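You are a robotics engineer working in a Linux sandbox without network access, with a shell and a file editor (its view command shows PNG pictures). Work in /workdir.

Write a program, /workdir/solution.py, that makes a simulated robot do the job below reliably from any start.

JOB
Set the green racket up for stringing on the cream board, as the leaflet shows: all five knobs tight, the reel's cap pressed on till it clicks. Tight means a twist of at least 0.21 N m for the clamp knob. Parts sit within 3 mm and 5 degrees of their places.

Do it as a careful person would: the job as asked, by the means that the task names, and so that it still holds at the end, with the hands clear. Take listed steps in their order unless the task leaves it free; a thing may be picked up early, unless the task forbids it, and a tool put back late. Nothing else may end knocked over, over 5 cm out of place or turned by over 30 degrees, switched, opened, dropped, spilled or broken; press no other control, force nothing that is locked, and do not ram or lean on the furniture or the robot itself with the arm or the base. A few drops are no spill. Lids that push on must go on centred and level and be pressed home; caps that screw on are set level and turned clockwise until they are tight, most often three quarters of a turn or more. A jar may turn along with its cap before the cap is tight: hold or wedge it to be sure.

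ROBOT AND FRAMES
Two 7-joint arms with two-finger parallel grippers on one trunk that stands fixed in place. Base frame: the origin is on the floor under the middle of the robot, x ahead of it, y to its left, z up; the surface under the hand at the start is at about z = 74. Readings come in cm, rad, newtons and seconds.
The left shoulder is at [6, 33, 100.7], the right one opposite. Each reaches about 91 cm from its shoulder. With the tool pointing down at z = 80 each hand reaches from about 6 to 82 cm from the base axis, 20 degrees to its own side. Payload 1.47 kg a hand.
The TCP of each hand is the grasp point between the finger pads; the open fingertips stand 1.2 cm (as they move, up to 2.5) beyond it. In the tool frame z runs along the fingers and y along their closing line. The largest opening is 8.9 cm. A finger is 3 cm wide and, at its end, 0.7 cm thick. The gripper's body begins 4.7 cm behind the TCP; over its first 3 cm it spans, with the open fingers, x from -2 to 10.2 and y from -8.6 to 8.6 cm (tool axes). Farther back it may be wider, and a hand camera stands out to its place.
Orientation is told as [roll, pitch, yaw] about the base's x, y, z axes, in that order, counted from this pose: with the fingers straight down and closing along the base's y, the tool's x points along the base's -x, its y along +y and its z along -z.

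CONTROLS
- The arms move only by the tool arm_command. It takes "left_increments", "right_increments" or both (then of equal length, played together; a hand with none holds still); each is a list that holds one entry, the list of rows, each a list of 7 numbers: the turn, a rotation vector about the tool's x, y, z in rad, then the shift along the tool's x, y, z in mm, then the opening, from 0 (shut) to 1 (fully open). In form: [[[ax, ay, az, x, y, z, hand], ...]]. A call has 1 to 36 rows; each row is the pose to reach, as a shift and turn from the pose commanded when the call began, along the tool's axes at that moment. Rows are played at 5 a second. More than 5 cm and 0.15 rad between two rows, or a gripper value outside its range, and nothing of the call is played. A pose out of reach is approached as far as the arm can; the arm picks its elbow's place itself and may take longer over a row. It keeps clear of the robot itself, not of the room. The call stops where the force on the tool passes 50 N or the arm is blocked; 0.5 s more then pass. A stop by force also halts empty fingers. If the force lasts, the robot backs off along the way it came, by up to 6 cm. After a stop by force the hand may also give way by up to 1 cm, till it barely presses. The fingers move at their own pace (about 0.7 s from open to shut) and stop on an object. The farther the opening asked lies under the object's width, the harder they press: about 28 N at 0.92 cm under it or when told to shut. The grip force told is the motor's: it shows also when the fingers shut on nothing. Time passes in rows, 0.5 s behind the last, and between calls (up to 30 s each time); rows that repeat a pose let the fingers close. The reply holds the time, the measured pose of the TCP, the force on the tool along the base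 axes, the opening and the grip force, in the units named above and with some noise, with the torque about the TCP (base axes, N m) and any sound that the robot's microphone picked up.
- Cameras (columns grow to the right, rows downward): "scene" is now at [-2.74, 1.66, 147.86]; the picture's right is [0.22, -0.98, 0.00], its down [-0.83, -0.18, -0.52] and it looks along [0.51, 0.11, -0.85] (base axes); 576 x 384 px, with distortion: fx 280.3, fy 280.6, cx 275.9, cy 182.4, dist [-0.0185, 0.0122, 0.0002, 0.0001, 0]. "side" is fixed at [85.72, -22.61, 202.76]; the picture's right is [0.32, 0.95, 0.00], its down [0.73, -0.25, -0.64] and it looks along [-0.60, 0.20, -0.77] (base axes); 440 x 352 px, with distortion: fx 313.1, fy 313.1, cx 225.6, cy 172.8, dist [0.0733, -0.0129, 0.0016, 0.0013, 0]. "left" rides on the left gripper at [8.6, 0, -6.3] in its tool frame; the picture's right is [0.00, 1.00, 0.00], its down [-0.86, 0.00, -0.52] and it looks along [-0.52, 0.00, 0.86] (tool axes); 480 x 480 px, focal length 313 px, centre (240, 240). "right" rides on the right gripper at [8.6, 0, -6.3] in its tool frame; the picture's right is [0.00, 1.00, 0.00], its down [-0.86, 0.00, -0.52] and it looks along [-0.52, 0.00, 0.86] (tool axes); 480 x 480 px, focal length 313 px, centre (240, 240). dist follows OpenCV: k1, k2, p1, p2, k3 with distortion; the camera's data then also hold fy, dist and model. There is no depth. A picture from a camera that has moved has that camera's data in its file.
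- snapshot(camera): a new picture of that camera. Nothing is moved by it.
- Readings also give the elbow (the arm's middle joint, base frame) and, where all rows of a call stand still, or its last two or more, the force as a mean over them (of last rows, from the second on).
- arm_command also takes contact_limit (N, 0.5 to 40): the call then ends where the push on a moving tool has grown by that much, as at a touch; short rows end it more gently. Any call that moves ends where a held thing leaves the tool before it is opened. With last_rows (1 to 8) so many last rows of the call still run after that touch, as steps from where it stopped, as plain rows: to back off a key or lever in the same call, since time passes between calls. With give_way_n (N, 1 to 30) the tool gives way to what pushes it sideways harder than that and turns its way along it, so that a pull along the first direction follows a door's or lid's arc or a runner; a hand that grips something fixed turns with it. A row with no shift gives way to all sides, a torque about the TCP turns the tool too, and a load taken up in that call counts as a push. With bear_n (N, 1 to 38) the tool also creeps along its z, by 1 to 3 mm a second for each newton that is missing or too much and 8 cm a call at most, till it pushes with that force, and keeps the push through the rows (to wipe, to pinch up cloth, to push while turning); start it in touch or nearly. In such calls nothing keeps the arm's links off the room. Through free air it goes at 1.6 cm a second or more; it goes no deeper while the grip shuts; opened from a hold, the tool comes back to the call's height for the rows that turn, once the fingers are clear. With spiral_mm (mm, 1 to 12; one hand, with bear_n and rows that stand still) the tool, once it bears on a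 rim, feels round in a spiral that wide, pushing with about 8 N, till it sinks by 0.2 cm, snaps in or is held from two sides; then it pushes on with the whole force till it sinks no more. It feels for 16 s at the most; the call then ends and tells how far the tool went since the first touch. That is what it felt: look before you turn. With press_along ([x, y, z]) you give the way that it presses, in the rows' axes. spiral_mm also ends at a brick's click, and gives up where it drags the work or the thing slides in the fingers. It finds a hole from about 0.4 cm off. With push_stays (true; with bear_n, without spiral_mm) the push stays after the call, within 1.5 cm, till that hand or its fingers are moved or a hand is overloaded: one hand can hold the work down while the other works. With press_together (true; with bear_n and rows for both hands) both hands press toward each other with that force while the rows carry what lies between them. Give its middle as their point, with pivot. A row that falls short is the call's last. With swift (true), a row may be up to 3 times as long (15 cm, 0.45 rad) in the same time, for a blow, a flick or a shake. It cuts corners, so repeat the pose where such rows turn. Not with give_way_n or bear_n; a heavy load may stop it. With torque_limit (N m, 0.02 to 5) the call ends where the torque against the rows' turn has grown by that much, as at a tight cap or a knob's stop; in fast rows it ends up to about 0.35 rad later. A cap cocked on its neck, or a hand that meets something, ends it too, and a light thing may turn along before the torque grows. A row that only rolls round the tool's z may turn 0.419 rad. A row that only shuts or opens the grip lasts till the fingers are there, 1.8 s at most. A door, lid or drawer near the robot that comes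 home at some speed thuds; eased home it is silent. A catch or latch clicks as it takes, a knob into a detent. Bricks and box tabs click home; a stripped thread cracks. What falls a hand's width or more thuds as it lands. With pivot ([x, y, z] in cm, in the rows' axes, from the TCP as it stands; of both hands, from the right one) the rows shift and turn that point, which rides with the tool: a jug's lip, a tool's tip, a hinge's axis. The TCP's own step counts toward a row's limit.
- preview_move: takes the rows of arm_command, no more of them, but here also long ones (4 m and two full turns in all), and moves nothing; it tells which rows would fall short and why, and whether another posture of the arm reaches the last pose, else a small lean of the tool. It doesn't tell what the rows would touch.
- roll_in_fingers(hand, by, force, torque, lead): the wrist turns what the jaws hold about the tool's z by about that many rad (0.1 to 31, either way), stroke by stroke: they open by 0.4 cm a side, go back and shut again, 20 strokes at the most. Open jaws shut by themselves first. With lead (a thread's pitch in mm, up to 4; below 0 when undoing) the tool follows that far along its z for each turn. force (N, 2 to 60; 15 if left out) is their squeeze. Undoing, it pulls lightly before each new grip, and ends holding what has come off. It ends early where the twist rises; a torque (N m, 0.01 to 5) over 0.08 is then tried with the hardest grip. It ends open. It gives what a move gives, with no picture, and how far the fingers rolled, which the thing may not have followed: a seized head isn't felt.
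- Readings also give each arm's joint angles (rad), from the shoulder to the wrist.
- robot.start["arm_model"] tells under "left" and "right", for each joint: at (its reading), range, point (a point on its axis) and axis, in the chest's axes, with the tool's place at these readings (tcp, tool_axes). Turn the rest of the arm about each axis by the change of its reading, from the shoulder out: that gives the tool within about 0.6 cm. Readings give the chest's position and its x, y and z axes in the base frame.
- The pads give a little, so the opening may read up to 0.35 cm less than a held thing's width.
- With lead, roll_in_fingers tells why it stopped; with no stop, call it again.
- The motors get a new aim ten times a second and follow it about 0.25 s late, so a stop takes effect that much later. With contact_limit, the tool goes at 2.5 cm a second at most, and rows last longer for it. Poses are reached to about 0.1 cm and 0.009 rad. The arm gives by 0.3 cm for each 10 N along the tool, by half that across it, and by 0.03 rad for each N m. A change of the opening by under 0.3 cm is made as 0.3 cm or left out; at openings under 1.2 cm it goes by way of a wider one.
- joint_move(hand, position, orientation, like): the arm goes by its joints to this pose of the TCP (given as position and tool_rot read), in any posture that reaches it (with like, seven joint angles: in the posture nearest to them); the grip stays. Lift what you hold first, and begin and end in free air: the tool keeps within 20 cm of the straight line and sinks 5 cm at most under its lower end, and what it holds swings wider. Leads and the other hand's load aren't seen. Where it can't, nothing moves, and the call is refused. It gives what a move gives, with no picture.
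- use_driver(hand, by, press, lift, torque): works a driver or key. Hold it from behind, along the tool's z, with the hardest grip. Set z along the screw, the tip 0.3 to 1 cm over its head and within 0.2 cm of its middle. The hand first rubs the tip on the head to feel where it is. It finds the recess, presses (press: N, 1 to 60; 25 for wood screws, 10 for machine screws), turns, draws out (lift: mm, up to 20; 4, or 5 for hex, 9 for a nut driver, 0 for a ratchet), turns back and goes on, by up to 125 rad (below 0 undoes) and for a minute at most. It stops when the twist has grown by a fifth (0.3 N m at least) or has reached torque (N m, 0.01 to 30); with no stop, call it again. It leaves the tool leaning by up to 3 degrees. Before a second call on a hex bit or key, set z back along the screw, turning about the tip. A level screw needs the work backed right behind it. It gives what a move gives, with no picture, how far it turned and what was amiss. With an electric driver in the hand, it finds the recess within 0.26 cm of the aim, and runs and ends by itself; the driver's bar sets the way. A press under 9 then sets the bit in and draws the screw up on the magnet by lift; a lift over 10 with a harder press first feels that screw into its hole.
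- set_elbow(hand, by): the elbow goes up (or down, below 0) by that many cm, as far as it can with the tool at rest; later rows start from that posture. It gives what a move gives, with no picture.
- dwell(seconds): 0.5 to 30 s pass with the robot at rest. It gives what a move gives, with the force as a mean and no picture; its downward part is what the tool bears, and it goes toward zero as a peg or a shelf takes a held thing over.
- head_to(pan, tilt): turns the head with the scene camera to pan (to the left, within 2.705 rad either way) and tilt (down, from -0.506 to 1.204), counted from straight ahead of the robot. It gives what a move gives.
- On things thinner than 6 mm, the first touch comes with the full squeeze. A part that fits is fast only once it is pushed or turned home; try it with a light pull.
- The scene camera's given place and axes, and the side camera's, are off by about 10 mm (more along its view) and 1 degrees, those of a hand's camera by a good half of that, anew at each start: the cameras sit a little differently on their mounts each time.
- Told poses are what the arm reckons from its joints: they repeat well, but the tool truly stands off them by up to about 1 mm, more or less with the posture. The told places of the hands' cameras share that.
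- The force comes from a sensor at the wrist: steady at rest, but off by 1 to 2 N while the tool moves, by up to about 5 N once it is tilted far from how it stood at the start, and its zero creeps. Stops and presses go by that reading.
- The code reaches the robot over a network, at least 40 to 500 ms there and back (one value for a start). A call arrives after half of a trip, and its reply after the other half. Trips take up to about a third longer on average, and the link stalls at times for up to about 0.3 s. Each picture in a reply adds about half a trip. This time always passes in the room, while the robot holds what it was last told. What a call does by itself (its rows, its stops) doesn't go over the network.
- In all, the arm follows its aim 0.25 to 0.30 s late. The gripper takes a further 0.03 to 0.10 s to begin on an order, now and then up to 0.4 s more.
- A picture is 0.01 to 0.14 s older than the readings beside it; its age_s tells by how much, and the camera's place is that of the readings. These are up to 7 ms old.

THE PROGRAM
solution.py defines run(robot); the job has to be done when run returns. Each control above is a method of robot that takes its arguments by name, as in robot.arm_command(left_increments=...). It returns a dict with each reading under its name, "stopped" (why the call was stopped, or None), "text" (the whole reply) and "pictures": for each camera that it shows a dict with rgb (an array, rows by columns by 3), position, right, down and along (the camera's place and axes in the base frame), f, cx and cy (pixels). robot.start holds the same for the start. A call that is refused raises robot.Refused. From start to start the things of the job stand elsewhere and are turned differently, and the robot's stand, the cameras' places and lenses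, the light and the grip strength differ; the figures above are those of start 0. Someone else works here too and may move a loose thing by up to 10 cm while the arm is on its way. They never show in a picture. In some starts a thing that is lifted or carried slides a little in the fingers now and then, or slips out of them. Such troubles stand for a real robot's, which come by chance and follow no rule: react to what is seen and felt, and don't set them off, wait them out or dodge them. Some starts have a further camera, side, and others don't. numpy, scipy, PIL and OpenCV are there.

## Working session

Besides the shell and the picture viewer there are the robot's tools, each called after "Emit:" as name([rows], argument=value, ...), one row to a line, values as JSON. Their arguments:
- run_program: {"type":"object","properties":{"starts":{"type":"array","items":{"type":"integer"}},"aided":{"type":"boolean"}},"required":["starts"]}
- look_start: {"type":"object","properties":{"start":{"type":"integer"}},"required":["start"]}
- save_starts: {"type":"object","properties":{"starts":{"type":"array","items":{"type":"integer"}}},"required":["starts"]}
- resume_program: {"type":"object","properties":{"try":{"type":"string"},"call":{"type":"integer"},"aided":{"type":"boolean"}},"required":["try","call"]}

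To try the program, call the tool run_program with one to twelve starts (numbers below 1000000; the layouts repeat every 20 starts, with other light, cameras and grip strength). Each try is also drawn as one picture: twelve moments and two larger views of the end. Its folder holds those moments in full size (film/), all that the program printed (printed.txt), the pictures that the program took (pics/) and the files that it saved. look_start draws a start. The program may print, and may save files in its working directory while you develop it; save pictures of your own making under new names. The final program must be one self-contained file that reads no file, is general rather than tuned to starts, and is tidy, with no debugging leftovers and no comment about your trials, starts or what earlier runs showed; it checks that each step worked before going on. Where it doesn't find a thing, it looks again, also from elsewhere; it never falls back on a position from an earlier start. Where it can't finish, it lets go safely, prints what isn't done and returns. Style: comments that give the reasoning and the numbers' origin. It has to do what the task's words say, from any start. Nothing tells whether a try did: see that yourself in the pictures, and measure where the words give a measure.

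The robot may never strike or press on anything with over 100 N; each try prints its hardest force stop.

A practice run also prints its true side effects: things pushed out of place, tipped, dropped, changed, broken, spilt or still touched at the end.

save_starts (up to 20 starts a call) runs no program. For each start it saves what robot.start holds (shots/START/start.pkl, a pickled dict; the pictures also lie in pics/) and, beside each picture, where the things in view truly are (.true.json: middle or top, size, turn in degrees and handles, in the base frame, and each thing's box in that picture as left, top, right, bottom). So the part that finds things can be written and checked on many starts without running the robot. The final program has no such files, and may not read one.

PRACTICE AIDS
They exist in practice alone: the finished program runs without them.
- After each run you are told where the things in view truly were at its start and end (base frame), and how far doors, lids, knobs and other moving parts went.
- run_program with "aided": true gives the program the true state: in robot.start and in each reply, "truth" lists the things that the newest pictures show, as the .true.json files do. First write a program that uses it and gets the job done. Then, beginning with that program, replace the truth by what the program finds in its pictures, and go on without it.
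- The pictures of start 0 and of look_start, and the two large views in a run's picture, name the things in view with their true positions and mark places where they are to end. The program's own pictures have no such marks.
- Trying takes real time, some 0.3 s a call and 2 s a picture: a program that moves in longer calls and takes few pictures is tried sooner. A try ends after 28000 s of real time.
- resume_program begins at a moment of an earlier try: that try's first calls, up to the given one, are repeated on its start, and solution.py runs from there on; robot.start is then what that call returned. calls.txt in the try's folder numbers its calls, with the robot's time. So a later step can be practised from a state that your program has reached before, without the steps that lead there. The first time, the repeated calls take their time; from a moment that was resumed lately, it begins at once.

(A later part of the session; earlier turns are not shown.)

View /workdir/v/sc4.png

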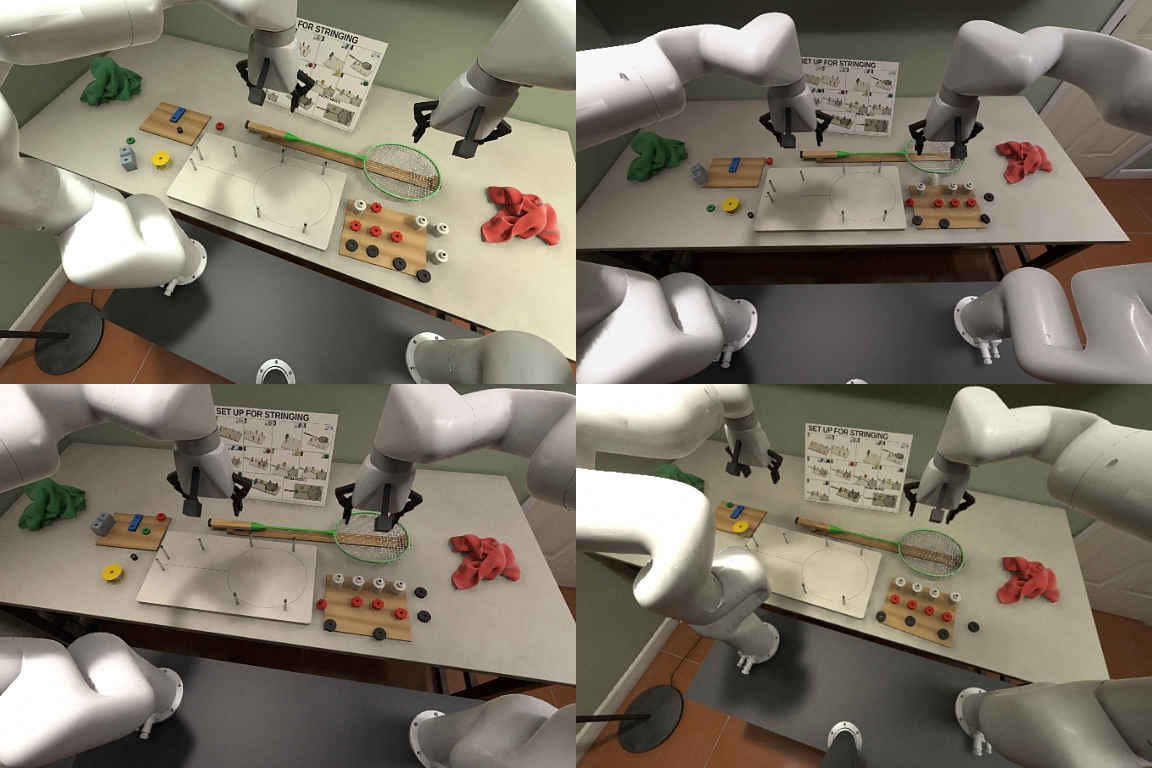

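View /workdir/v/sc8.png

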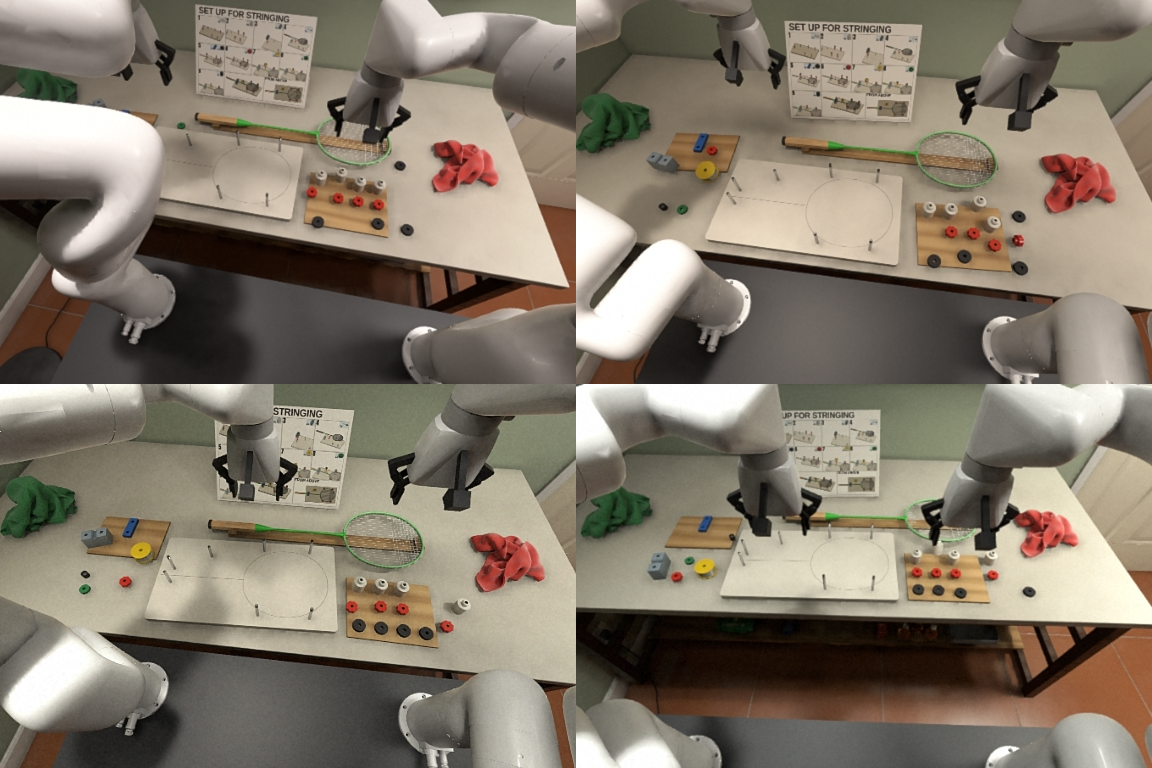

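View /workdir/v/sc12.png

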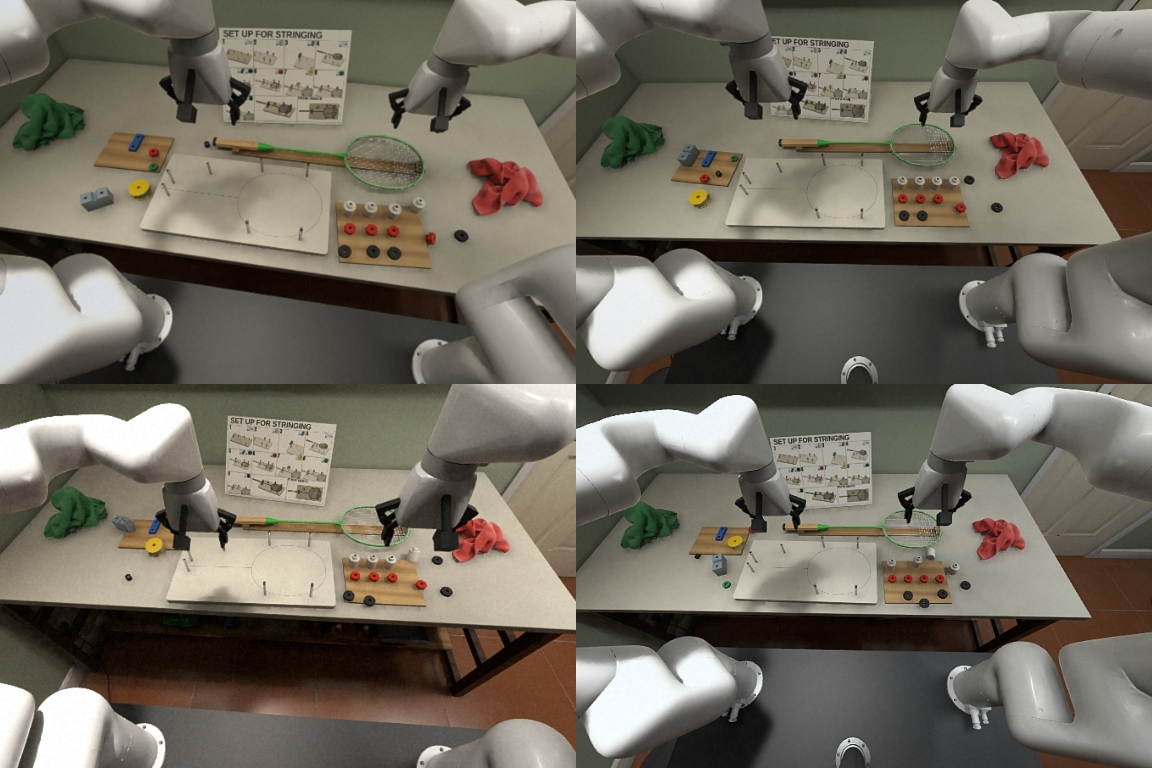

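View /workdir/v/sc16.png

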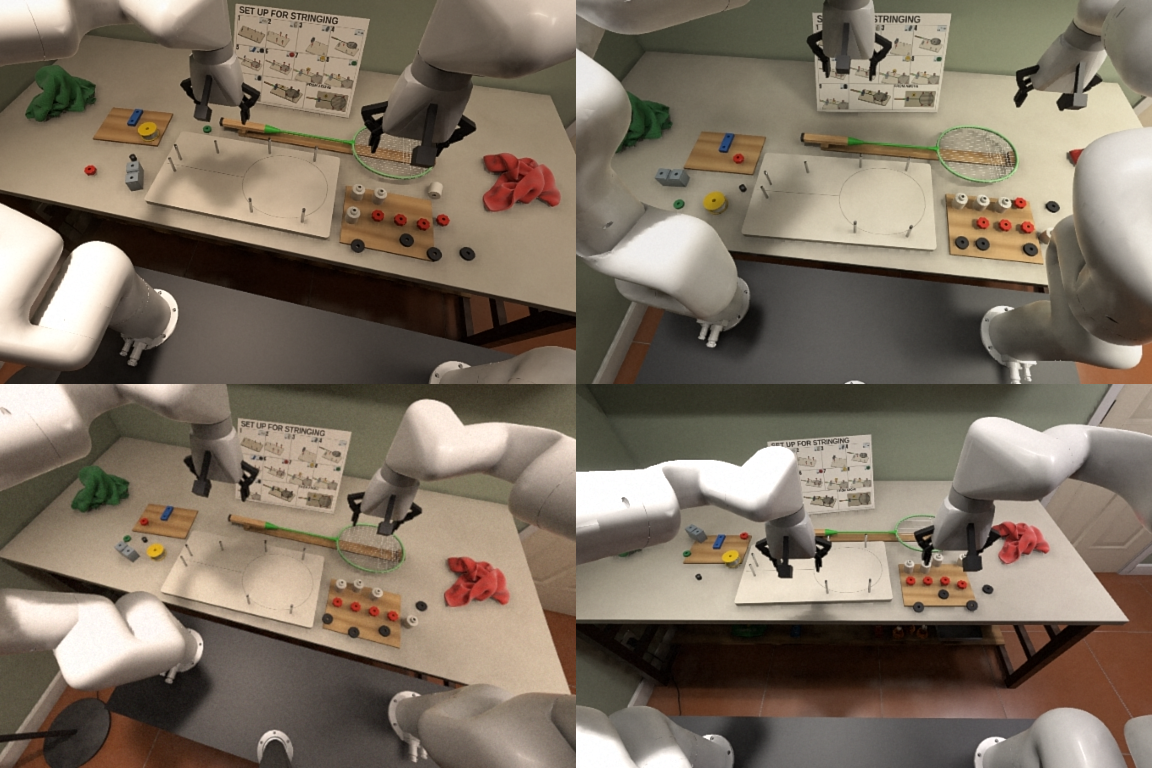

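```bash
cd /workdir; awk '/^start/{s=$2} !/^start/{print s, $0}' tr.txt | awk '$NF!="0"' ; echo; grep -E "board|racket" tr.txt; grep -E "bar|saddle" tr.txt; for s in $(seq 0 19); do python3 -c "
import pickle
s=pickle.load(open('shots/$s/start.pkl','rb'))
print($s, list(s['pictures']), s['left_position'], s['left_tool_rot'], s['right_position'], s['right_tool_rot'], s['chest position'], s['head pan, tilt'], s['pictures']['scene']['f'], s['pictures']['left']['f'],s['pictures']['right']['f'], s['pictures']['right']['rgb'].shape)"; done
```

```text
0     frame post [40.4, -32.7, 75.6] [3.4, 3.4, 4.6] 171.0 90 
1     clamp pad [48.4, -16.3, 75.2] [3.4, 3.4, 1.0] 178.0 27 
2     clamp pad [33.2, -33.1, 75.2] [3.4, 3.4, 1.0] 55.0 26 
3     clamp pad [28.2, -10.6, 75.2] [3.4, 3.4, 1.0] 63.0 29 
3     string reel [45.7, 63.9, 76.0] [5.8, 5.8, 3.0] -59.0 10 
5     clamp knob [43.3, -20.1, 75.3] [3.2, 3.2, 1.9] -121.0 44 
5     clamp pad [36.6, -44.9, 75.2] [3.4, 3.4, 1.0] -137.0 25 
5     frame post [52.8, -30.2, 76.7] [3.4, 3.4, 4.6] -105.0 23 
5     shaft saddle [56.6, 59.4, 76.9] [3.4, 7.2, 4.4] -60.0 13 
6     clamp knob [35.5, -5.2, 75.3] [3.2, 3.2, 1.9] -15.0 48 
9     clamp knob [31.4, -38.1, 75.5] [3.2, 3.2, 1.9] 9.0 90 
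9     string reel [41.8, 51.3, 76.1] [5.8, 5.8, 3.0] 151.0 12 
11     frame post [68.0, -25.5, 76.8] [3.4, 3.4, 4.6] -95.0 23 
14     frame post [67.7, -39.4, 76.7] [3.4, 3.4, 4.6] -168.0 24 
14     shaft saddle [76.8, 64.3, 76.9] [3.4, 7.2, 4.4] 157.0 11 
14     string reel [66.3, 48.7, 76.2] [5.8, 5.8, 3.0] -70.0 15 
15     clamp pad [32.3, -23.9, 75.2] [3.4, 3.4, 1.0] -179.0 26 
15     frame post [53.9, -29.6, 75.6] [3.4, 3.4, 4.6] 77.0 90 
16     clamp pad [33.2, -10.5, 75.2] [3.4, 3.4, 1.0] -111.0 30 
16     frame post [55.0, -30.6, 75.6] [3.4, 3.4, 4.6] -103.0 90 
19     clamp pad [47.7, -20.5, 75.0] [3.4, 3.4, 1.0] 19.0 21 
19     clamp pad [48.3, -37.5, 75.2] [3.4, 3.4, 1.0] 11.0 28 

    part-strung racket [56.5, 3.4, 77.1] [66.8, 21.7, 2.4] -90.0 0 
    stringing board [37.3, 22.1, 78.3] [51.0, 27.0, 8.6] -93.0 0 
    part-strung racket [79.1, -3.6, 77.1] [66.8, 21.7, 2.4] -90.0 0 
    stringing board [60.6, 13.1, 78.3] [51.0, 27.0, 8.6] -87.0 0 
    part-strung racket [64.9, -3.4, 77.1] [66.8, 21.7, 2.4] -91.0 0 
    stringing board [46.5, 18.0, 78.3] [51.0, 27.0, 8.6] -90.0 0 
    part-strung racket [61.0, 2.9, 77.1] [66.8, 21.7, 2.4] -90.0 0 
    stringing board [41.5, 23.0, 78.3] [51.0, 27.0, 8.6] -90.0 0 
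    part-strung racket [56.0, 2.9, 77.1] [66.8, 21.7, 2.4] -90.0 0 
    stringing board [35.3, 23.1, 78.3] [51.0, 27.0, 8.6] -89.0 0 
    part-strung racket [66.0, -12.1, 77.1] [66.8, 21.7, 2.4] -90.0 0 
    stringing board [46.5, 8.0, 78.3] [51.0, 27.0, 8.6] -90.0 0 
    part-strung racket [61.3, 1.7, 77.1] [66.8, 21.7, 2.4] -88.0 0 
    stringing board [42.4, 23.1, 78.3] [51.0, 27.0, 8.6] -90.0 0 
    part-strung racket [54.3, 7.5, 77.1] [66.8, 21.7, 2.4] -90.0 0 
    stringing board [35.8, 29.3, 78.3] [51.0, 27.0, 8.6] -91.0 0 
    part-strung racket [66.0, 7.9, 77.1] [66.8, 21.7, 2.4] -90.0 0 
    stringing board [46.5, 28.0, 78.3] [51.0, 27.0, 8.6] -90.0 0 
    part-strung racket [56.0, -2.1, 77.1] [66.8, 21.7, 2.4] -90.0 0 
    stringing board [34.4, 18.2, 78.3] [51.0, 27.0, 8.6] -91.0 0 
    part-strung racket [55.6, -5.7, 77.1] [66.8, 21.7, 2.4] -90.0 0 
    stringing board [37.2, 13.0, 78.3] [51.0, 27.0, 8.6] -88.0 0 
    part-strung racket [81.0, -7.1, 77.1] [66.8, 21.7, 2.4] -90.0 0 
    stringing board [61.1, 13.6, 78.3] [51.0, 27.0, 8.6] -90.0 0 
    part-strung racket [61.0, -2.1, 77.1] [66.8, 21.7, 2.4] -90.0 0 
    stringing board [41.5, 18.0, 78.3] [51.0, 27.0, 8.6] -90.0 0 
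    part-strung racket [61.0, -2.1, 77.1] [66.8, 21.7, 2.4] -90.0 0 
    stringing board [40.7, 17.6, 78.3] [51.0, 27.0, 8.6] -90.0 0 
    part-strung racket [81.0, -7.1, 77.1] [66.8, 21.7, 2.4] -90.0 0 
    stringing board [59.0, 13.3, 78.3] [51.0, 27.0, 8.6] -89.0 0 
    part-strung racket [66.1, -2.1, 77.1] [66.8, 21.7, 2.4] -90.0 0 
    stringing board [45.5, 17.7, 78.3] [51.0, 27.0, 8.6] -91.0 0 
    part-strung racket [66.0, 2.9, 77.1] [66.8, 21.7, 2.4] -90.0 0 
    stringing board [46.8, 22.3, 78.3] [51.0, 27.0, 8.6] -90.0 0 
    part-strung racket [55.8, -9.5, 77.1] [66.8, 21.7, 2.4] -90.0 0 
    stringing board [36.6, 8.5, 78.3] [51.0, 27.0, 8.6] -89.0 0 
    part-strung racket [56.9, 3.7, 77.1] [66.8, 21.7, 2.4] -89.0 0 
    stringing board [34.9, 22.9, 78.3] [51.0, 27.0, 8.6] -89.0 0 
    part-strung racket [81.0, -7.1, 77.1] [66.8, 21.7, 2.4] -90.0 0 
    stringing board [62.7, 13.5, 78.3] [51.0, 27.0, 8.6] -88.0 0 
    shaft bar [52.5, 63.0, 75.4] [2.6, 7.2, 1.2] -90.0 0 
    shaft saddle [56.3, 55.9, 77.0] [3.4, 7.2, 4.4] -47.0 0 
    shaft bar [77.5, 53.0, 75.4] [2.6, 7.2, 1.2] -90.0 0 
    shaft saddle [81.3, 61.5, 77.0] [3.4, 7.2, 4.4] 66.0 0 
    shaft bar [63.3, 58.5, 75.4] [2.6, 7.2, 1.2] -88.0 0 
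    shaft saddle [42.7, 49.4, 76.2] [3.4, 7.2, 4.4] 172.0 0 
    shaft bar [58.0, 63.8, 75.4] [2.6, 7.2, 1.2] -90.0 0 
    shaft saddle [61.1, 70.9, 77.0] [3.4, 7.2, 4.4] -142.0 0 
    shaft bar [52.5, 63.0, 75.4] [2.6, 7.2, 1.2] -90.0 0 
    shaft saddle [28.6, 67.1, 76.2] [3.4, 7.2, 4.4] -47.0 0 
    shaft bar [62.5, 48.0, 75.4] [2.6, 7.2, 1.2] -90.0 0 
    shaft saddle [56.6, 59.4, 76.9] [3.4, 7.2, 4.4] -60.0 13 
    shaft bar [58.2, 61.9, 75.4] [2.6, 7.2, 1.2] -89.0 0 
    shaft saddle [54.7, 71.6, 77.0] [3.4, 7.2, 4.4] -94.0 0 
    shaft bar [52.5, 68.0, 75.4] [2.6, 7.2, 1.2] -90.0 0 
    shaft saddle [35.6, 78.3, 76.2] [3.4, 7.2, 4.4] 12.0 0 
    shaft bar [61.8, 67.8, 75.4] [2.6, 7.2, 1.2] -88.0 0 
    shaft saddle [62.5, 77.5, 77.0] [3.4, 7.2, 4.4] 48.0 0 
    shaft bar [53.1, 58.6, 75.4] [2.6, 7.2, 1.2] -86.0 0 
    shaft saddle [42.8, 65.7, 77.0] [3.4, 7.2, 4.4] -9.0 0 
    shaft bar [52.5, 53.0, 75.4] [2.6, 7.2, 1.2] -90.0 0 
    shaft saddle [46.3, 60.6, 77.0] [3.4, 7.2, 4.4] -159.0 0 
    shaft bar [77.5, 53.0, 75.4] [2.6, 7.2, 1.2] -90.0 0 
    shaft saddle [57.5, 60.3, 76.2] [3.4, 7.2, 4.4] -81.0 0 
    shaft bar [58.2, 57.7, 75.4] [2.6, 7.2, 1.2] -89.0 0 
    shaft saddle [34.9, 59.0, 76.2] [3.4, 7.2, 4.4] 32.0 0 
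    shaft bar [54.3, 57.7, 75.4] [2.6, 7.2, 1.2] -96.0 0 
    shaft saddle [54.5, 64.7, 77.0] [3.4, 7.2, 4.4] -96.0 0 
    shaft bar [77.5, 53.0, 75.4] [2.6, 7.2, 1.2] -90.0 0 
    shaft saddle [76.8, 64.3, 76.9] [3.4, 7.2, 4.4] 157.0 11 
    shaft bar [63.4, 58.3, 75.4] [2.6, 7.2, 1.2] -90.0 0 
    shaft saddle [46.7, 52.8, 76.2] [3.4, 7.2, 4.4] -71.0 0 
    shaft bar [63.2, 66.0, 75.4] [2.6, 7.2, 1.2] -85.0 0 
    shaft saddle [40.2, 53.8, 76.2] [3.4, 7.2, 4.4] 115.0 0 
    shaft bar [52.5, 48.0, 75.4] [2.6, 7.2, 1.2] -90.0 0 
    shaft saddle [37.3, 58.9, 76.2] [3.4, 7.2, 4.4] 3.0 0 
    shaft bar [53.4, 63.1, 75.4] [2.6, 7.2, 1.2] -85.0 0 
    shaft saddle [31.9, 67.2, 76.2] [3.4, 7.2, 4.4] -18.0 0 
    shaft bar [77.5, 53.0, 75.4] [2.6, 7.2, 1.2] -90.0 0 
    shaft saddle [80.5, 62.6, 77.0] [3.4, 7.2, 4.4] 148.0 0 
0 ['scene', 'right', 'left', 'side'] [40.74, 21.99, 103.16] [0.0, -0.002, 0.001] [37.75, -10.48, 108.39] [0.0, 0.0, 0.0] [0.02, -0.01, 100.69] [0.218, 1.019] 280.3 313.4 313.4 (480, 480, 3)
1 ['scene', 'right', 'left', 'side'] [44.09, 14.27, 100.46] [-0.002, -0.002, -0.002] [40.75, -21.91, 105.72] [0.002, 0.0, 0.0] [0.01, -0.0, 100.71] [0.0, 0.852] 262.8 313.4 313.4 (480, 480, 3)
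2 ['scene', 'right', 'left', 'side'] [41.87, 19.72, 101.33] [0.0, -0.002, 0.002] [38.05, -9.23, 108.51] [0.0, 0.0, 0.002] [-0.0, -0.01, 100.69] [0.119, 0.998] 235.9 313.4 313.4 (480, 480, 3)
3 ['scene', 'right', 'left', 'side'] [39.38, 24.24, 104.29] [-0.005, 0.0, 0.002] [38.84, -5.0, 106.99] [0.0, 0.0, 0.002] [-0.01, -0.03, 100.7] [0.216, 1.005] 292.0 313.4 313.4 (480, 480, 3)
4 ['scene', 'right', 'left', 'side'] [41.68, 20.11, 105.62] [0.0, 0.0, 0.0] [43.08, -16.96, 105.27] [-0.001, -0.002, 0.0] [0.0, -0.01, 100.71] [0.36, 1.038] 269.0 313.4 313.4 (480, 480, 3)
5 ['scene', 'right', 'left', 'side'] [44.2, 13.71, 105.78] [0.0, 0.0, 0.0] [40.98, -21.58, 105.23] [0.0, 0.0, 0.0] [0.0, -0.01, 100.7] [-0.003, 0.941] 246.9 313.4 313.4 (480, 480, 3)
6 ['scene', 'right', 'left', 'side'] [40.95, 21.62, 105.24] [0.0, 0.0, 0.0] [44.67, -12.0, 102.08] [0.0, 0.0, 0.0] [-0.0, 0.01, 100.7] [0.166, 0.99] 280.0 313.4 313.4 (480, 480, 3)
7 ['scene', 'right', 'left', 'side'] [46.81, 43.81, 103.37] [0.0, 0.0, 0.0] [45.72, -6.98, 103.24] [-0.001, 0.002, 0.002] [0.0, 0.01, 100.7] [0.298, 1.019] 236.0 313.4 313.4 (480, 480, 3)
8 ['scene', 'right', 'left', 'side'] [47.59, 40.29, 106.73] [0.0, -0.002, 0.0] [45.12, -9.98, 100.61] [-0.002, 0.0, 0.004] [-0.01, 0.01, 100.69] [0.185, 0.963] 291.6 313.4 313.4 (480, 480, 3)
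9 ['scene', 'right', 'left', 'side'] [55.09, 32.81, 100.67] [0.0, 0.0, 0.002] [41.68, -20.16, 107.46] [-0.002, -0.002, 0.002] [0.01, 0.02, 100.69] [0.117, 1.021] 291.0 313.4 313.4 (480, 480, 3)
10 ['scene', 'right', 'left', 'side'] [45.25, 9.85, 102.35] [0.0, 0.0, 0.002] [40.34, -22.64, 108.88] [0.0, 0.0, 0.002] [0.0, -0.0, 100.71] [0.112, 1.016] 287.9 313.4 313.4 (480, 480, 3)
11 ['scene', 'right', 'left', 'side'] [43.62, 15.45, 106.93] [0.0, 0.0, 0.0] [41.98, -19.54, 106.74] [0.0, -0.001, 0.0] [-0.0, 0.01, 100.71] [0.044, 0.876] 313.2 313.4 313.4 (480, 480, 3)
12 ['scene', 'right', 'left', 'side'] [41.24, 21.07, 107.33] [0.0, 0.002, 0.002] [53.66, -23.98, 99.6] [0.0, -0.002, 0.002] [0.02, -0.0, 100.71] [0.152, 0.976] 296.0 313.4 313.4 (480, 480, 3)
13 ['scene', 'right', 'left', 'side'] [41.71, 20.04, 109.24] [-0.002, 0.0, 0.0] [49.59, -22.0, 99.54] [0.0, 0.0, 0.0] [0.01, 0.0, 100.71] [0.033, 0.986] 247.2 313.4 313.4 (480, 480, 3)
14 ['scene', 'right', 'left', 'side'] [45.34, 21.64, 102.1] [0.0, -0.002, -0.002] [40.79, -21.82, 109.28] [0.0, 0.0, 0.0] [-0.0, -0.01, 100.7] [0.065, 0.874] 290.6 313.4 313.4 (480, 480, 3)
15 ['scene', 'right', 'left', 'side'] [41.38, 20.74, 104.68] [0.0, 0.0, 0.0] [42.42, -18.49, 106.07] [-0.002, 0.0, 0.0] [0.02, 0.02, 100.7] [0.031, 0.974] 230.0 313.4 313.4 (480, 480, 3)
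16 ['scene', 'right', 'left', 'side'] [46.94, 25.52, 99.59] [0.0, -0.002, 0.002] [37.52, -11.28, 107.44] [0.0, 0.0, 0.0] [-0.01, -0.02, 100.7] [0.208, 0.969] 311.5 313.4 313.4 (480, 480, 3)
17 ['scene', 'right', 'left', 'side'] [51.61, 7.93, 106.09] [0.0, 0.0, 0.0] [52.73, -36.26, 100.85] [-0.002, 0.0, 0.002] [-0.01, -0.01, 100.69] [0.103, 1.014] 289.1 313.4 313.4 (480, 480, 3)
18 ['scene', 'right', 'left', 'side'] [38.43, 25.79, 108.55] [0.004, 0.0, 0.0] [44.77, -11.51, 101.25] [0.0, 0.0, 0.001] [0.0, 0.01, 100.7] [0.262, 1.016] 246.8 313.4 313.4 (480, 480, 3)
19 ['scene', 'right', 'left', 'side'] [44.23, 13.51, 99.03] [0.0, 0.0, 0.0] [41.2, -20.89, 104.72] [0.0, 0.0, 0.002] [0.0, -0.02, 100.7] [0.002, 0.848] 274.2 313.4 313.4 (480, 480, 3)
```

```bash
cd /workdir; cat > solution.py <<'E'
import numpy as np, os, pickle, sys
from scipy.spatial.transform import Rotation as Rot
R0=np.diag([-1.,1,-1])
def rpy(a): return Rot.from_euler('xyz',a).as_matrix()@R0
def run(robot):
    print(os.getcwd(), os.listdir('.'), sys.path, [m for m in dir(robot) if not m.startswith('_')])
    st={'r':robot.start}
    def pose(h): r=st['r']; return np.array(r[h+'_position']),rpy(r[h+'_tool_rot'])
    def move(h,p,R,g=1.0):
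        p0,Ra=pose(h)
        d=Ra.T@(np.array(p)-p0)*10; w=Rot.from_matrix(Ra.T@R).as_rotvec()
        n=int(max(np.linalg.norm(d)/35,np.linalg.norm(w)/0.12))+2
        rows=[list(w*k/n)+list(d*k/n)+[g] for k in range(1,n+1)]
        r=robot.arm_command(**{h+'_increments':[rows]}); st['r']=r
        print(h,p,r[h+'_position'],r[h+'_tool_rot'],r['stopped'],list(r['pictures']))
        return r
    def camto(h,c,pitch,yaw=0):
        R=rpy([0,pitch,yaw]); return move(h,np.array(c)-R@np.array([8.6,0,-6.3]),R)
    r=move('right',[37,-30,108],R0)
    print(r['text'])
    camto('left',[42,20,103],-0.65)
    r=robot.snapshot(camera='left'); print(r['text'], list(r))
    for y in (28,20,12):
        for x,z in ((56,103),(54,94)):
            camto('left',[x,y,z],-0.65)
            robot.snapshot(camera='left')
E
```

```text
(no output)
```

Emit:
run_program(starts=[0], aided=true)

```text
start 0: the program ran to its end; ended at 15 s after 15 calls; force stops 0; side effects: none; picture: runs/002_start0/film.png
truly, at the start (base frame, cm): stringing board middle [37.3, 22.1, 78.3], turned -93.0 degrees; part-strung racket middle [56.5, 3.4, 77.1], turned -90.0 degrees; frame post middle [38.3, -9.1, 77.1], turned -90.0 degrees; clamp pad middle [23.8, -8.8, 75.3], turned -117.0 degrees; frame post middle [39.3, -14.8, 77.1], turned 134.0 degrees; clamp pad middle [26.7, -14.9, 75.3], turned -90.0 degrees; frame post middle [38.3, -20.7, 77.1], turned -90.0 degrees; clamp pad middle [24.3, -21.6, 75.3], turned 81.0 degrees; frame post middle [40.4, -32.7, 75.6], turned 171.0 degrees; clamp pad middle [33.4, -36.9, 74.5], turned -144.0 degrees; shaft saddle middle [56.3, 55.9, 77.0], turned -47.0 degrees; shaft bar middle [52.5, 63.0, 75.4], turned -90.0 degrees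; string reel middle [29.7, 63.2, 75.5], turned 18.0 degrees; brake ring middle [47.4, 57.2, 75.2], turned -101.0 degrees; clamp knob middle [32.5, -9.1, 75.7], turned 90.0 degrees; clamp knob middle [32.5, -14.9, 75.7], turned 90.0 degrees
truly, at the end (base frame, cm): stringing board middle [37.3, 22.1, 78.3], turned -93.0 degrees; part-strung racket middle [56.5, 3.4, 77.1], turned -90.0 degrees; frame post middle [38.3, -9.1, 77.1], turned -90.0 degrees; clamp pad middle [23.8, -8.8, 75.3], turned -117.0 degrees; frame post middle [39.3, -14.8, 77.1], turned 134.0 degrees; clamp pad middle [26.7, -14.9, 75.3], turned -90.0 degrees; frame post middle [38.3, -20.7, 77.1], turned -90.0 degrees; clamp pad middle [24.3, -21.6, 75.3], turned 81.0 degrees; frame post middle [40.4, -32.7, 75.6], turned 171.0 degrees; clamp pad middle [33.4, -36.9, 74.5], turned -144.0 degrees; shaft saddle middle [56.3, 55.9, 77.0], turned -47.0 degrees; shaft bar middle [52.5, 63.0, 75.4], turned -90.0 degrees; string reel middle [29.7, 63.2, 75.5], turned 18.0 degrees; brake ring middle [47.4, 57.2, 75.2], turned -101.0 degrees; clamp knob middle [32.5, -9.1, 75.7], turned 90.0 degrees; clamp knob middle [32.5, -14.9, 75.7], turned 90.0 degrees
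right [37, -30, 108] [36.91, -30.07, 108.02] [0.002, 0.0, 0.0] None []
clock: 2.0
left_position: [40.74, 21.99, 103.16]
left_tool_rot: [0.0, -0.002, 0.001]
left_ft_force: [0.1, -0.1, 0.6]
left_torque: [0.02, 0.02, 0.0]
left_grip_width: 8.88
left_grip_force: 0.1
left_joint angles: [1.435, -0.677, -0.857, 2.21, -0.499, 1.435, -2.365]
left_elbow: [7.81, 49.1, 125.69]
right_position: [36.91, -30.07, 108.02]
right_tool_rot: [0.002, 0.0, 0.0]
right_ft_force: [-0.6, 0.1, 0.3]
right_torque: [-0.02, -0.08, -0.01]
right_grip_width: 8.88
right_grip_force: 0.1
right_joint angles: [0.661, -0.634, -0.4, 2.225, -0.23, 1.511, -2.794]
right_elbow: [-3.4, -42.91, 127.19]
right joints allow a turn about the tool's z of: [6.283, -1.396]
chest position: [0.02, -0.01, 100.69]
chest axes: [[1.0, 0.0, 0.0], [0.0, 1.0, 0.0001], [0.0, -0.0001, 1.0]]
head pan, tilt: [0.218, 1.019]
left [ 52.65899502  20.         103.18927516] [52.66, 19.99, 103.18] [0.0, -0.649, 0.0] None []
taken ['stopped', 'text', 'taken', 'truth', 'pictures']
left [ 66.65899502  28.         103.18927516] [66.69, 28.0, 103.19] [0.0, -0.649, 0.0] None []
left [64.65899502 28.         94.18927516] [64.64, 28.0, 94.19] [0.0, -0.649, 0.0] None []
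left [ 66.65899502  20.         103.18927516] [66.67, 19.95, 103.2] [0.0, -0.648, 0.0] None []
left [64.65899502 20.         94.18927516] [64.63, 20.07, 94.13] [0.0, -0.649, 0.0] None []
left [ 66.65899502  12.         103.18927516] [66.66, 11.98, 103.31] [0.002, -0.656, 0.0] None []
left [64.65899502 12.         94.18927516] [64.61, 11.97, 94.13] [0.0, -0.648, -0.002] None []
```

```bash
cd /workdir; ls runs/002_start0 runs/002_start0/pics; cat runs/002_start0/calls.txt | head -20; python3 -c "
from PIL import Image
import glob
fs=sorted(glob.glob('runs/002_start0/pics/*left.png'))
print(fs)
W=Image.new('RGB',(480*4,960))
for i,f in enumerate(fs[-8:]):
    W.paste(Image.open(f).rotate(180),((i%4)*480,(i//4)*480))
W.save('v/a.png')
"
```

```text
runs/002_start0:
calls.txt
film
film.png
pics
printed.txt
solution.py

runs/002_start0/pics:
000_left.json
000_left.png
000_right.json
000_right.png
000_scene.json
000_scene.png
000_side.json
000_side.png
003_left.json
003_left.png
006_left.json
006_left.png
008_left.json
008_left.png
010_left.json
010_left.png
013_left.json
013_left.png
015_left.json
015_left.png
017_left.json
017_left.png
1 2.0 s arm_command
2 4.1 s arm_command
3 4.2 s snapshot
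4 6.3 s arm_command
5 6.4 s snapshot
6 8.0 s arm_command
7 8.2 s snapshot
8 9.9 s arm_command
9 10.0 s snapshot
10 11.6 s arm_command
11 11.7 s snapshot
12 13.4 s arm_command
13 13.5 s snapshot
14 15.2 s arm_command
15 15.3 s snapshot
['runs/002_start0/pics/000_left.png', 'runs/002_start0/pics/003_left.png', 'runs/002_start0/pics/006_left.png', 'runs/002_start0/pics/008_left.png', 'runs/002_start0/pics/010_left.png', 'runs/002_start0/pics/013_left.png', 'runs/002_start0/pics/015_left.png', 'runs/002_start0/pics/017_left.png']
```

View /workdir/v/a.png

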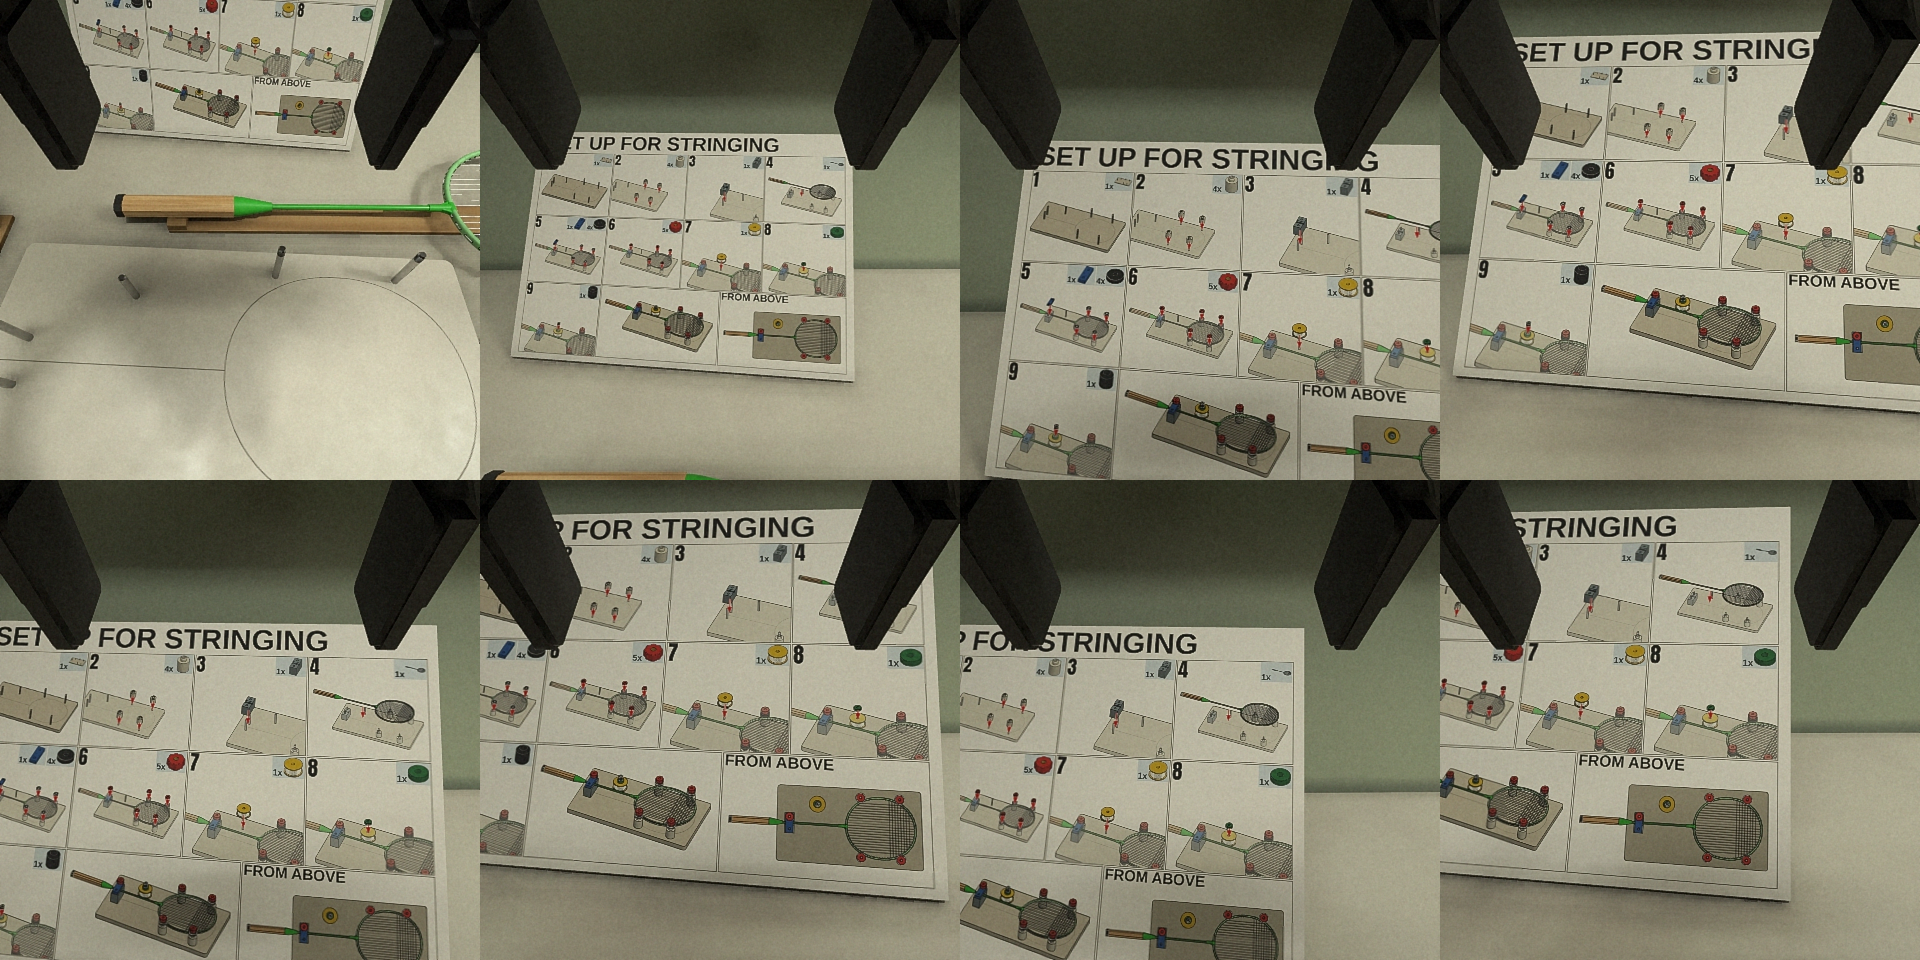

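```bash
cd /workdir; cat > ex0.py <<'E'
import numpy as np, os, pickle, sys
from scipy.spatial.transform import Rotation as Rot
R0=np.diag([-1.,1,-1])
def rpy(a): return Rot.from_euler('xyz',a).as_matrix()@R0
class X:
    def __init__(s,robot): s.robot=robot; s.r=robot.start; s.n=0; s.P={}
    def pose(s,h): r=s.r; return np.array(r[h+'_position']),rpy(r[h+'_tool_rot'])
    def move(s,h,p,R,g=1.0,quiet=False,step=35,**kw):
        p0,Ra=s.pose(h)
        d=Ra.T@(np.array(p)-p0)*10; w=Rot.from_matrix(Ra.T@R).as_rotvec()
        n=min(36,int(max(np.linalg.norm(d)/step,np.linalg.norm(w)/0.12))+2)
        rows=[list(w*k/n)+list(d*k/n)+[g] for k in range(1,n+1)]
        r=s.robot.arm_command(**{h+'_increments':[rows]},**kw); s.r=r
        if not quiet: print(h,np.round(p,2),r[h+'_position'],r[h+'_tool_rot'],r['stopped'],r[h+'_ft_force'],r[h+'_grip_width'],r[h+'_grip_force'])
        return r
    def camto(s,h,c,pitch,yaw=0,roll=0,**kw):
        R=rpy([roll,pitch,yaw]); return s.move(h,np.array(c)-R@np.array([8.6,0,-6.3]),R,**kw)
    def snap(s,h,name):
        r=s.robot.snapshot(camera=h); p=dict(r['pictures'][h]); p['truth']=r.get('truth')
        if h in('left','right'): p['pose']=s.pose(h)
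        s.P[name]=p; pickle.dump(s.P,open('P.pkl','wb')); return p
E
cat ex0.py > solution.py; cat >> solution.py <<'E'
def run(robot):
    x=X(robot)
    x.move('right',[37,-30,108],R0)
    x.camto('left',[50,20,100],-0.65)
    for y in (28,20,12):
        for xx,z in ((63,97),(59.5,87)):
            x.camto('left',[xx,y,z],-0.6)
            x.snap('left',f'lf{y}_{z}')
    x.camto('left',[45,30,104],0)
    x.camto('left',[43,60,94],0); x.snap('left','a')
    x.camto('left',[20,60,94],0); x.snap('left','b')
    x.camto('left',[26,42,98],0); x.snap('left','c')
    x.camto('left',[40,56,88],-0.4); x.snap('left','d')
    x.camto('left',[40,56,100],0)
    x.camto('right',[24,-15,96],0); x.snap('right','e')
    x.camto('right',[28,-33,94],0); x.snap('right','f')
    x.camto('right',[20,-15,88],-0.4); x.snap('right','g')
    x.camto('right',[20,-15,100],0)
    x.camto('right',[30,8,100],0); x.snap('right','h')
    x.camto('right',[36,10,88],-0.5); x.snap('right','i')
    x.camto('right',[36,10,100],0)
    x.camto('right',[44,-18,100],0); x.snap('right','j')
E
cat > mont.py <<'E'
import sys,pickle,numpy as np,cv2
# usage: mont.py run cols scale names...
run,cols,sc=sys.argv[1],int(sys.argv[2]),float(sys.argv[3])
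P=pickle.load(open(f'runs/{run}/P.pkl','rb'))
names=sys.argv[4:] or list(P)
ims=[]
for n in names:
    im=P[n]['rgb'][::-1,::-1,::-1].copy()
    im=cv2.resize(im,None,fx=sc,fy=sc,interpolation=cv2.INTER_CUBIC)
    cv2.putText(im,n,(5,im.shape[0]-8),0,0.6,(0,255,255),1); ims.append(im)
while len(ims)%cols: ims.append(ims[0]*0)
cv2.imwrite('v/a.png',np.vstack([np.hstack(ims[i:i+cols]) for i in range(0,len(ims),cols)]))
E
```

```text
(no output)
```

Emit:
run_program(starts=[0], aided=true)

```text
start 0: the program ran to its end; ended at 54 s after 38 calls; force stops 0; side effects: none; picture: runs/003_start0/film.png
truly, at the start (base frame, cm): stringing board middle [37.3, 22.1, 78.3], turned -93.0 degrees; part-strung racket middle [56.5, 3.4, 77.1], turned -90.0 degrees; frame post middle [38.3, -9.1, 77.1], turned -90.0 degrees; clamp pad middle [23.8, -8.8, 75.3], turned -117.0 degrees; frame post middle [39.3, -14.8, 77.1], turned 134.0 degrees; clamp pad middle [26.7, -14.9, 75.3], turned -90.0 degrees; frame post middle [38.3, -20.7, 77.1], turned -90.0 degrees; clamp pad middle [24.3, -21.6, 75.3], turned 81.0 degrees; frame post middle [40.4, -32.7, 75.6], turned 171.0 degrees; clamp pad middle [33.4, -36.9, 74.5], turned -144.0 degrees; shaft saddle middle [56.3, 55.9, 77.0], turned -47.0 degrees; shaft bar middle [52.5, 63.0, 75.4], turned -90.0 degrees; string reel middle [29.7, 63.2, 75.5], turned 18.0 degrees; brake ring middle [47.4, 57.2, 75.2], turned -101.0 degrees; clamp knob middle [32.5, -9.1, 75.7], turned 90.0 degrees; clamp knob middle [32.5, -14.9, 75.7], turned 90.0 degrees
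truly, at the end (base frame, cm): stringing board middle [37.3, 22.1, 78.3], turned -93.0 degrees; part-strung racket middle [56.5, 3.4, 77.1], turned -90.0 degrees; frame post middle [38.3, -9.1, 77.1], turned -90.0 degrees; clamp pad middle [23.8, -8.8, 75.3], turned -117.0 degrees; frame post middle [39.3, -14.8, 77.1], turned 134.0 degrees; clamp pad middle [26.7, -14.9, 75.3], turned -90.0 degrees; frame post middle [38.3, -20.7, 77.1], turned -90.0 degrees; clamp pad middle [24.3, -21.6, 75.3], turned 81.0 degrees; frame post middle [40.4, -32.7, 75.6], turned 171.0 degrees; clamp pad middle [33.4, -36.9, 74.5], turned -144.0 degrees; shaft saddle middle [56.3, 55.9, 77.0], turned -47.0 degrees; shaft bar middle [52.5, 63.0, 75.4], turned -90.0 degrees; string reel middle [29.7, 63.2, 75.5], turned 18.0 degrees; brake ring middle [47.4, 57.2, 75.2], turned -101.0 degrees; clamp knob middle [32.5, -9.1, 75.7], turned 90.0 degrees; clamp knob middle [32.5, -14.9, 75.7], turned 90.0 degrees
right [ 37 -30 108] [36.91, -30.07, 108.02] [0.002, 0.0, 0.0] None [-0.6, 0.1, 0.3] 8.88 0.1
left [ 60.66  20.   100.19] [60.67, 19.97, 100.21] [-0.004, -0.648, 0.007] None [-0.1, -0.3, -0.1] 8.88 0.0
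left [73.66 28.   96.66] [73.69, 28.01, 96.69] [0.0, -0.602, -0.004] None [0.1, -0.3, 0.2] 8.88 0.0
left [70.16 28.   86.66] [70.07, 28.03, 86.62] [-0.002, -0.602, -0.004] None [-0.2, -0.2, 0.2] 8.88 0.0
left [73.66 20.   96.66] [73.83, 19.96, 96.57] [0.009, -0.601, -0.002] None [-0.1, -0.2, -0.1] 8.88 0.0
left [70.16 20.   86.66] [70.09, 19.97, 86.68] [-0.002, -0.602, 0.005] None [-0.2, -0.1, 0.2] 8.88 0.1
left [73.66 12.   96.66] [73.66, 11.98, 96.6] [-0.005, -0.593, -0.002] None [-0.1, 0.1, 0.4] 8.88 0.1
left [70.16 12.   86.66] [70.15, 11.9, 86.73] [0.005, -0.604, -0.002] None [-0.1, -0.8, 0.1] 8.88 0.0
left [53.6 30.  97.7] [53.65, 30.12, 97.68] [0.0, -0.002, 0.004] None [-0.1, -0.3, 0.0] 8.88 0.1
left [51.6 60.  87.7] [51.68, 59.81, 87.73] [-0.002, 0.003, -0.002] None [0.1, -0.1, 0.3] 8.88 0.1
left [28.6 60.  87.7] [28.61, 60.11, 87.64] [-0.002, 0.003, 0.0] None [0.0, -0.2, 0.2] 8.88 0.1
left [34.6 42.  91.7] [34.52, 42.06, 91.73] [0.003, -0.004, 0.0] None [0.1, -0.1, 0.0] 8.88 0.1
left [50.37 56.   85.55] [50.39, 55.93, 85.57] [0.003, -0.394, -0.002] None [0.1, -0.2, 0.0] 8.88 0.0
left [48.6 56.  93.7] [48.58, 56.07, 93.6] [-0.005, -0.003, 0.002] None [-0.1, 0.0, 0.1] 8.88 0.0
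right [ 32.6 -15.   89.7] [32.56, -14.99, 89.67] [-0.002, 0.0, 0.0] None [-0.1, 0.0, 0.4] 8.88 0.0
right [ 36.6 -33.   87.7] [36.6, -33.02, 87.63] [0.002, 0.002, 0.0] None [0.1, -0.1, 0.1] 8.88 0.0
right [ 30.37 -15.    85.55] [30.33, -14.96, 85.46] [0.0, -0.403, -0.003] None [0.2, 0.0, 0.1] 8.88 0.0
right [ 28.6 -15.   93.7] [28.68, -15.02, 93.83] [0.0, 0.003, 0.003] None [-0.1, 0.0, 0.5] 8.88 0.1
right [38.6  8.  93.7] [38.62, 7.99, 93.73] [-0.004, 0.004, 0.002] None [-0.1, -0.5, 0.4] 8.88 0.0
right [46.57 10.   86.59] [46.63, 9.99, 86.55] [0.007, -0.506, -0.005] None [0.2, -0.1, 0.8] 8.88 0.0
right [44.6 10.  93.7] [44.67, 10.03, 93.69] [-0.005, 0.003, 0.0] None [0.2, -0.1, 0.4] 8.88 0.0
right [ 52.6 -18.   93.7] [52.48, -18.03, 93.63] [0.0, -0.005, 0.002] None [0.3, 0.3, 0.6] 8.88 0.2
```

```bash
cd /workdir; python3 mont.py 003_start0 3 1.3 lf28_97 lf20_97 lf12_97 lf28_87 lf20_87 lf12_87; cp v/a.png v/b.png;  python3 mont.py 003_start0 3 1.3 a b c d e f g h i
```

```text
(no output)
```

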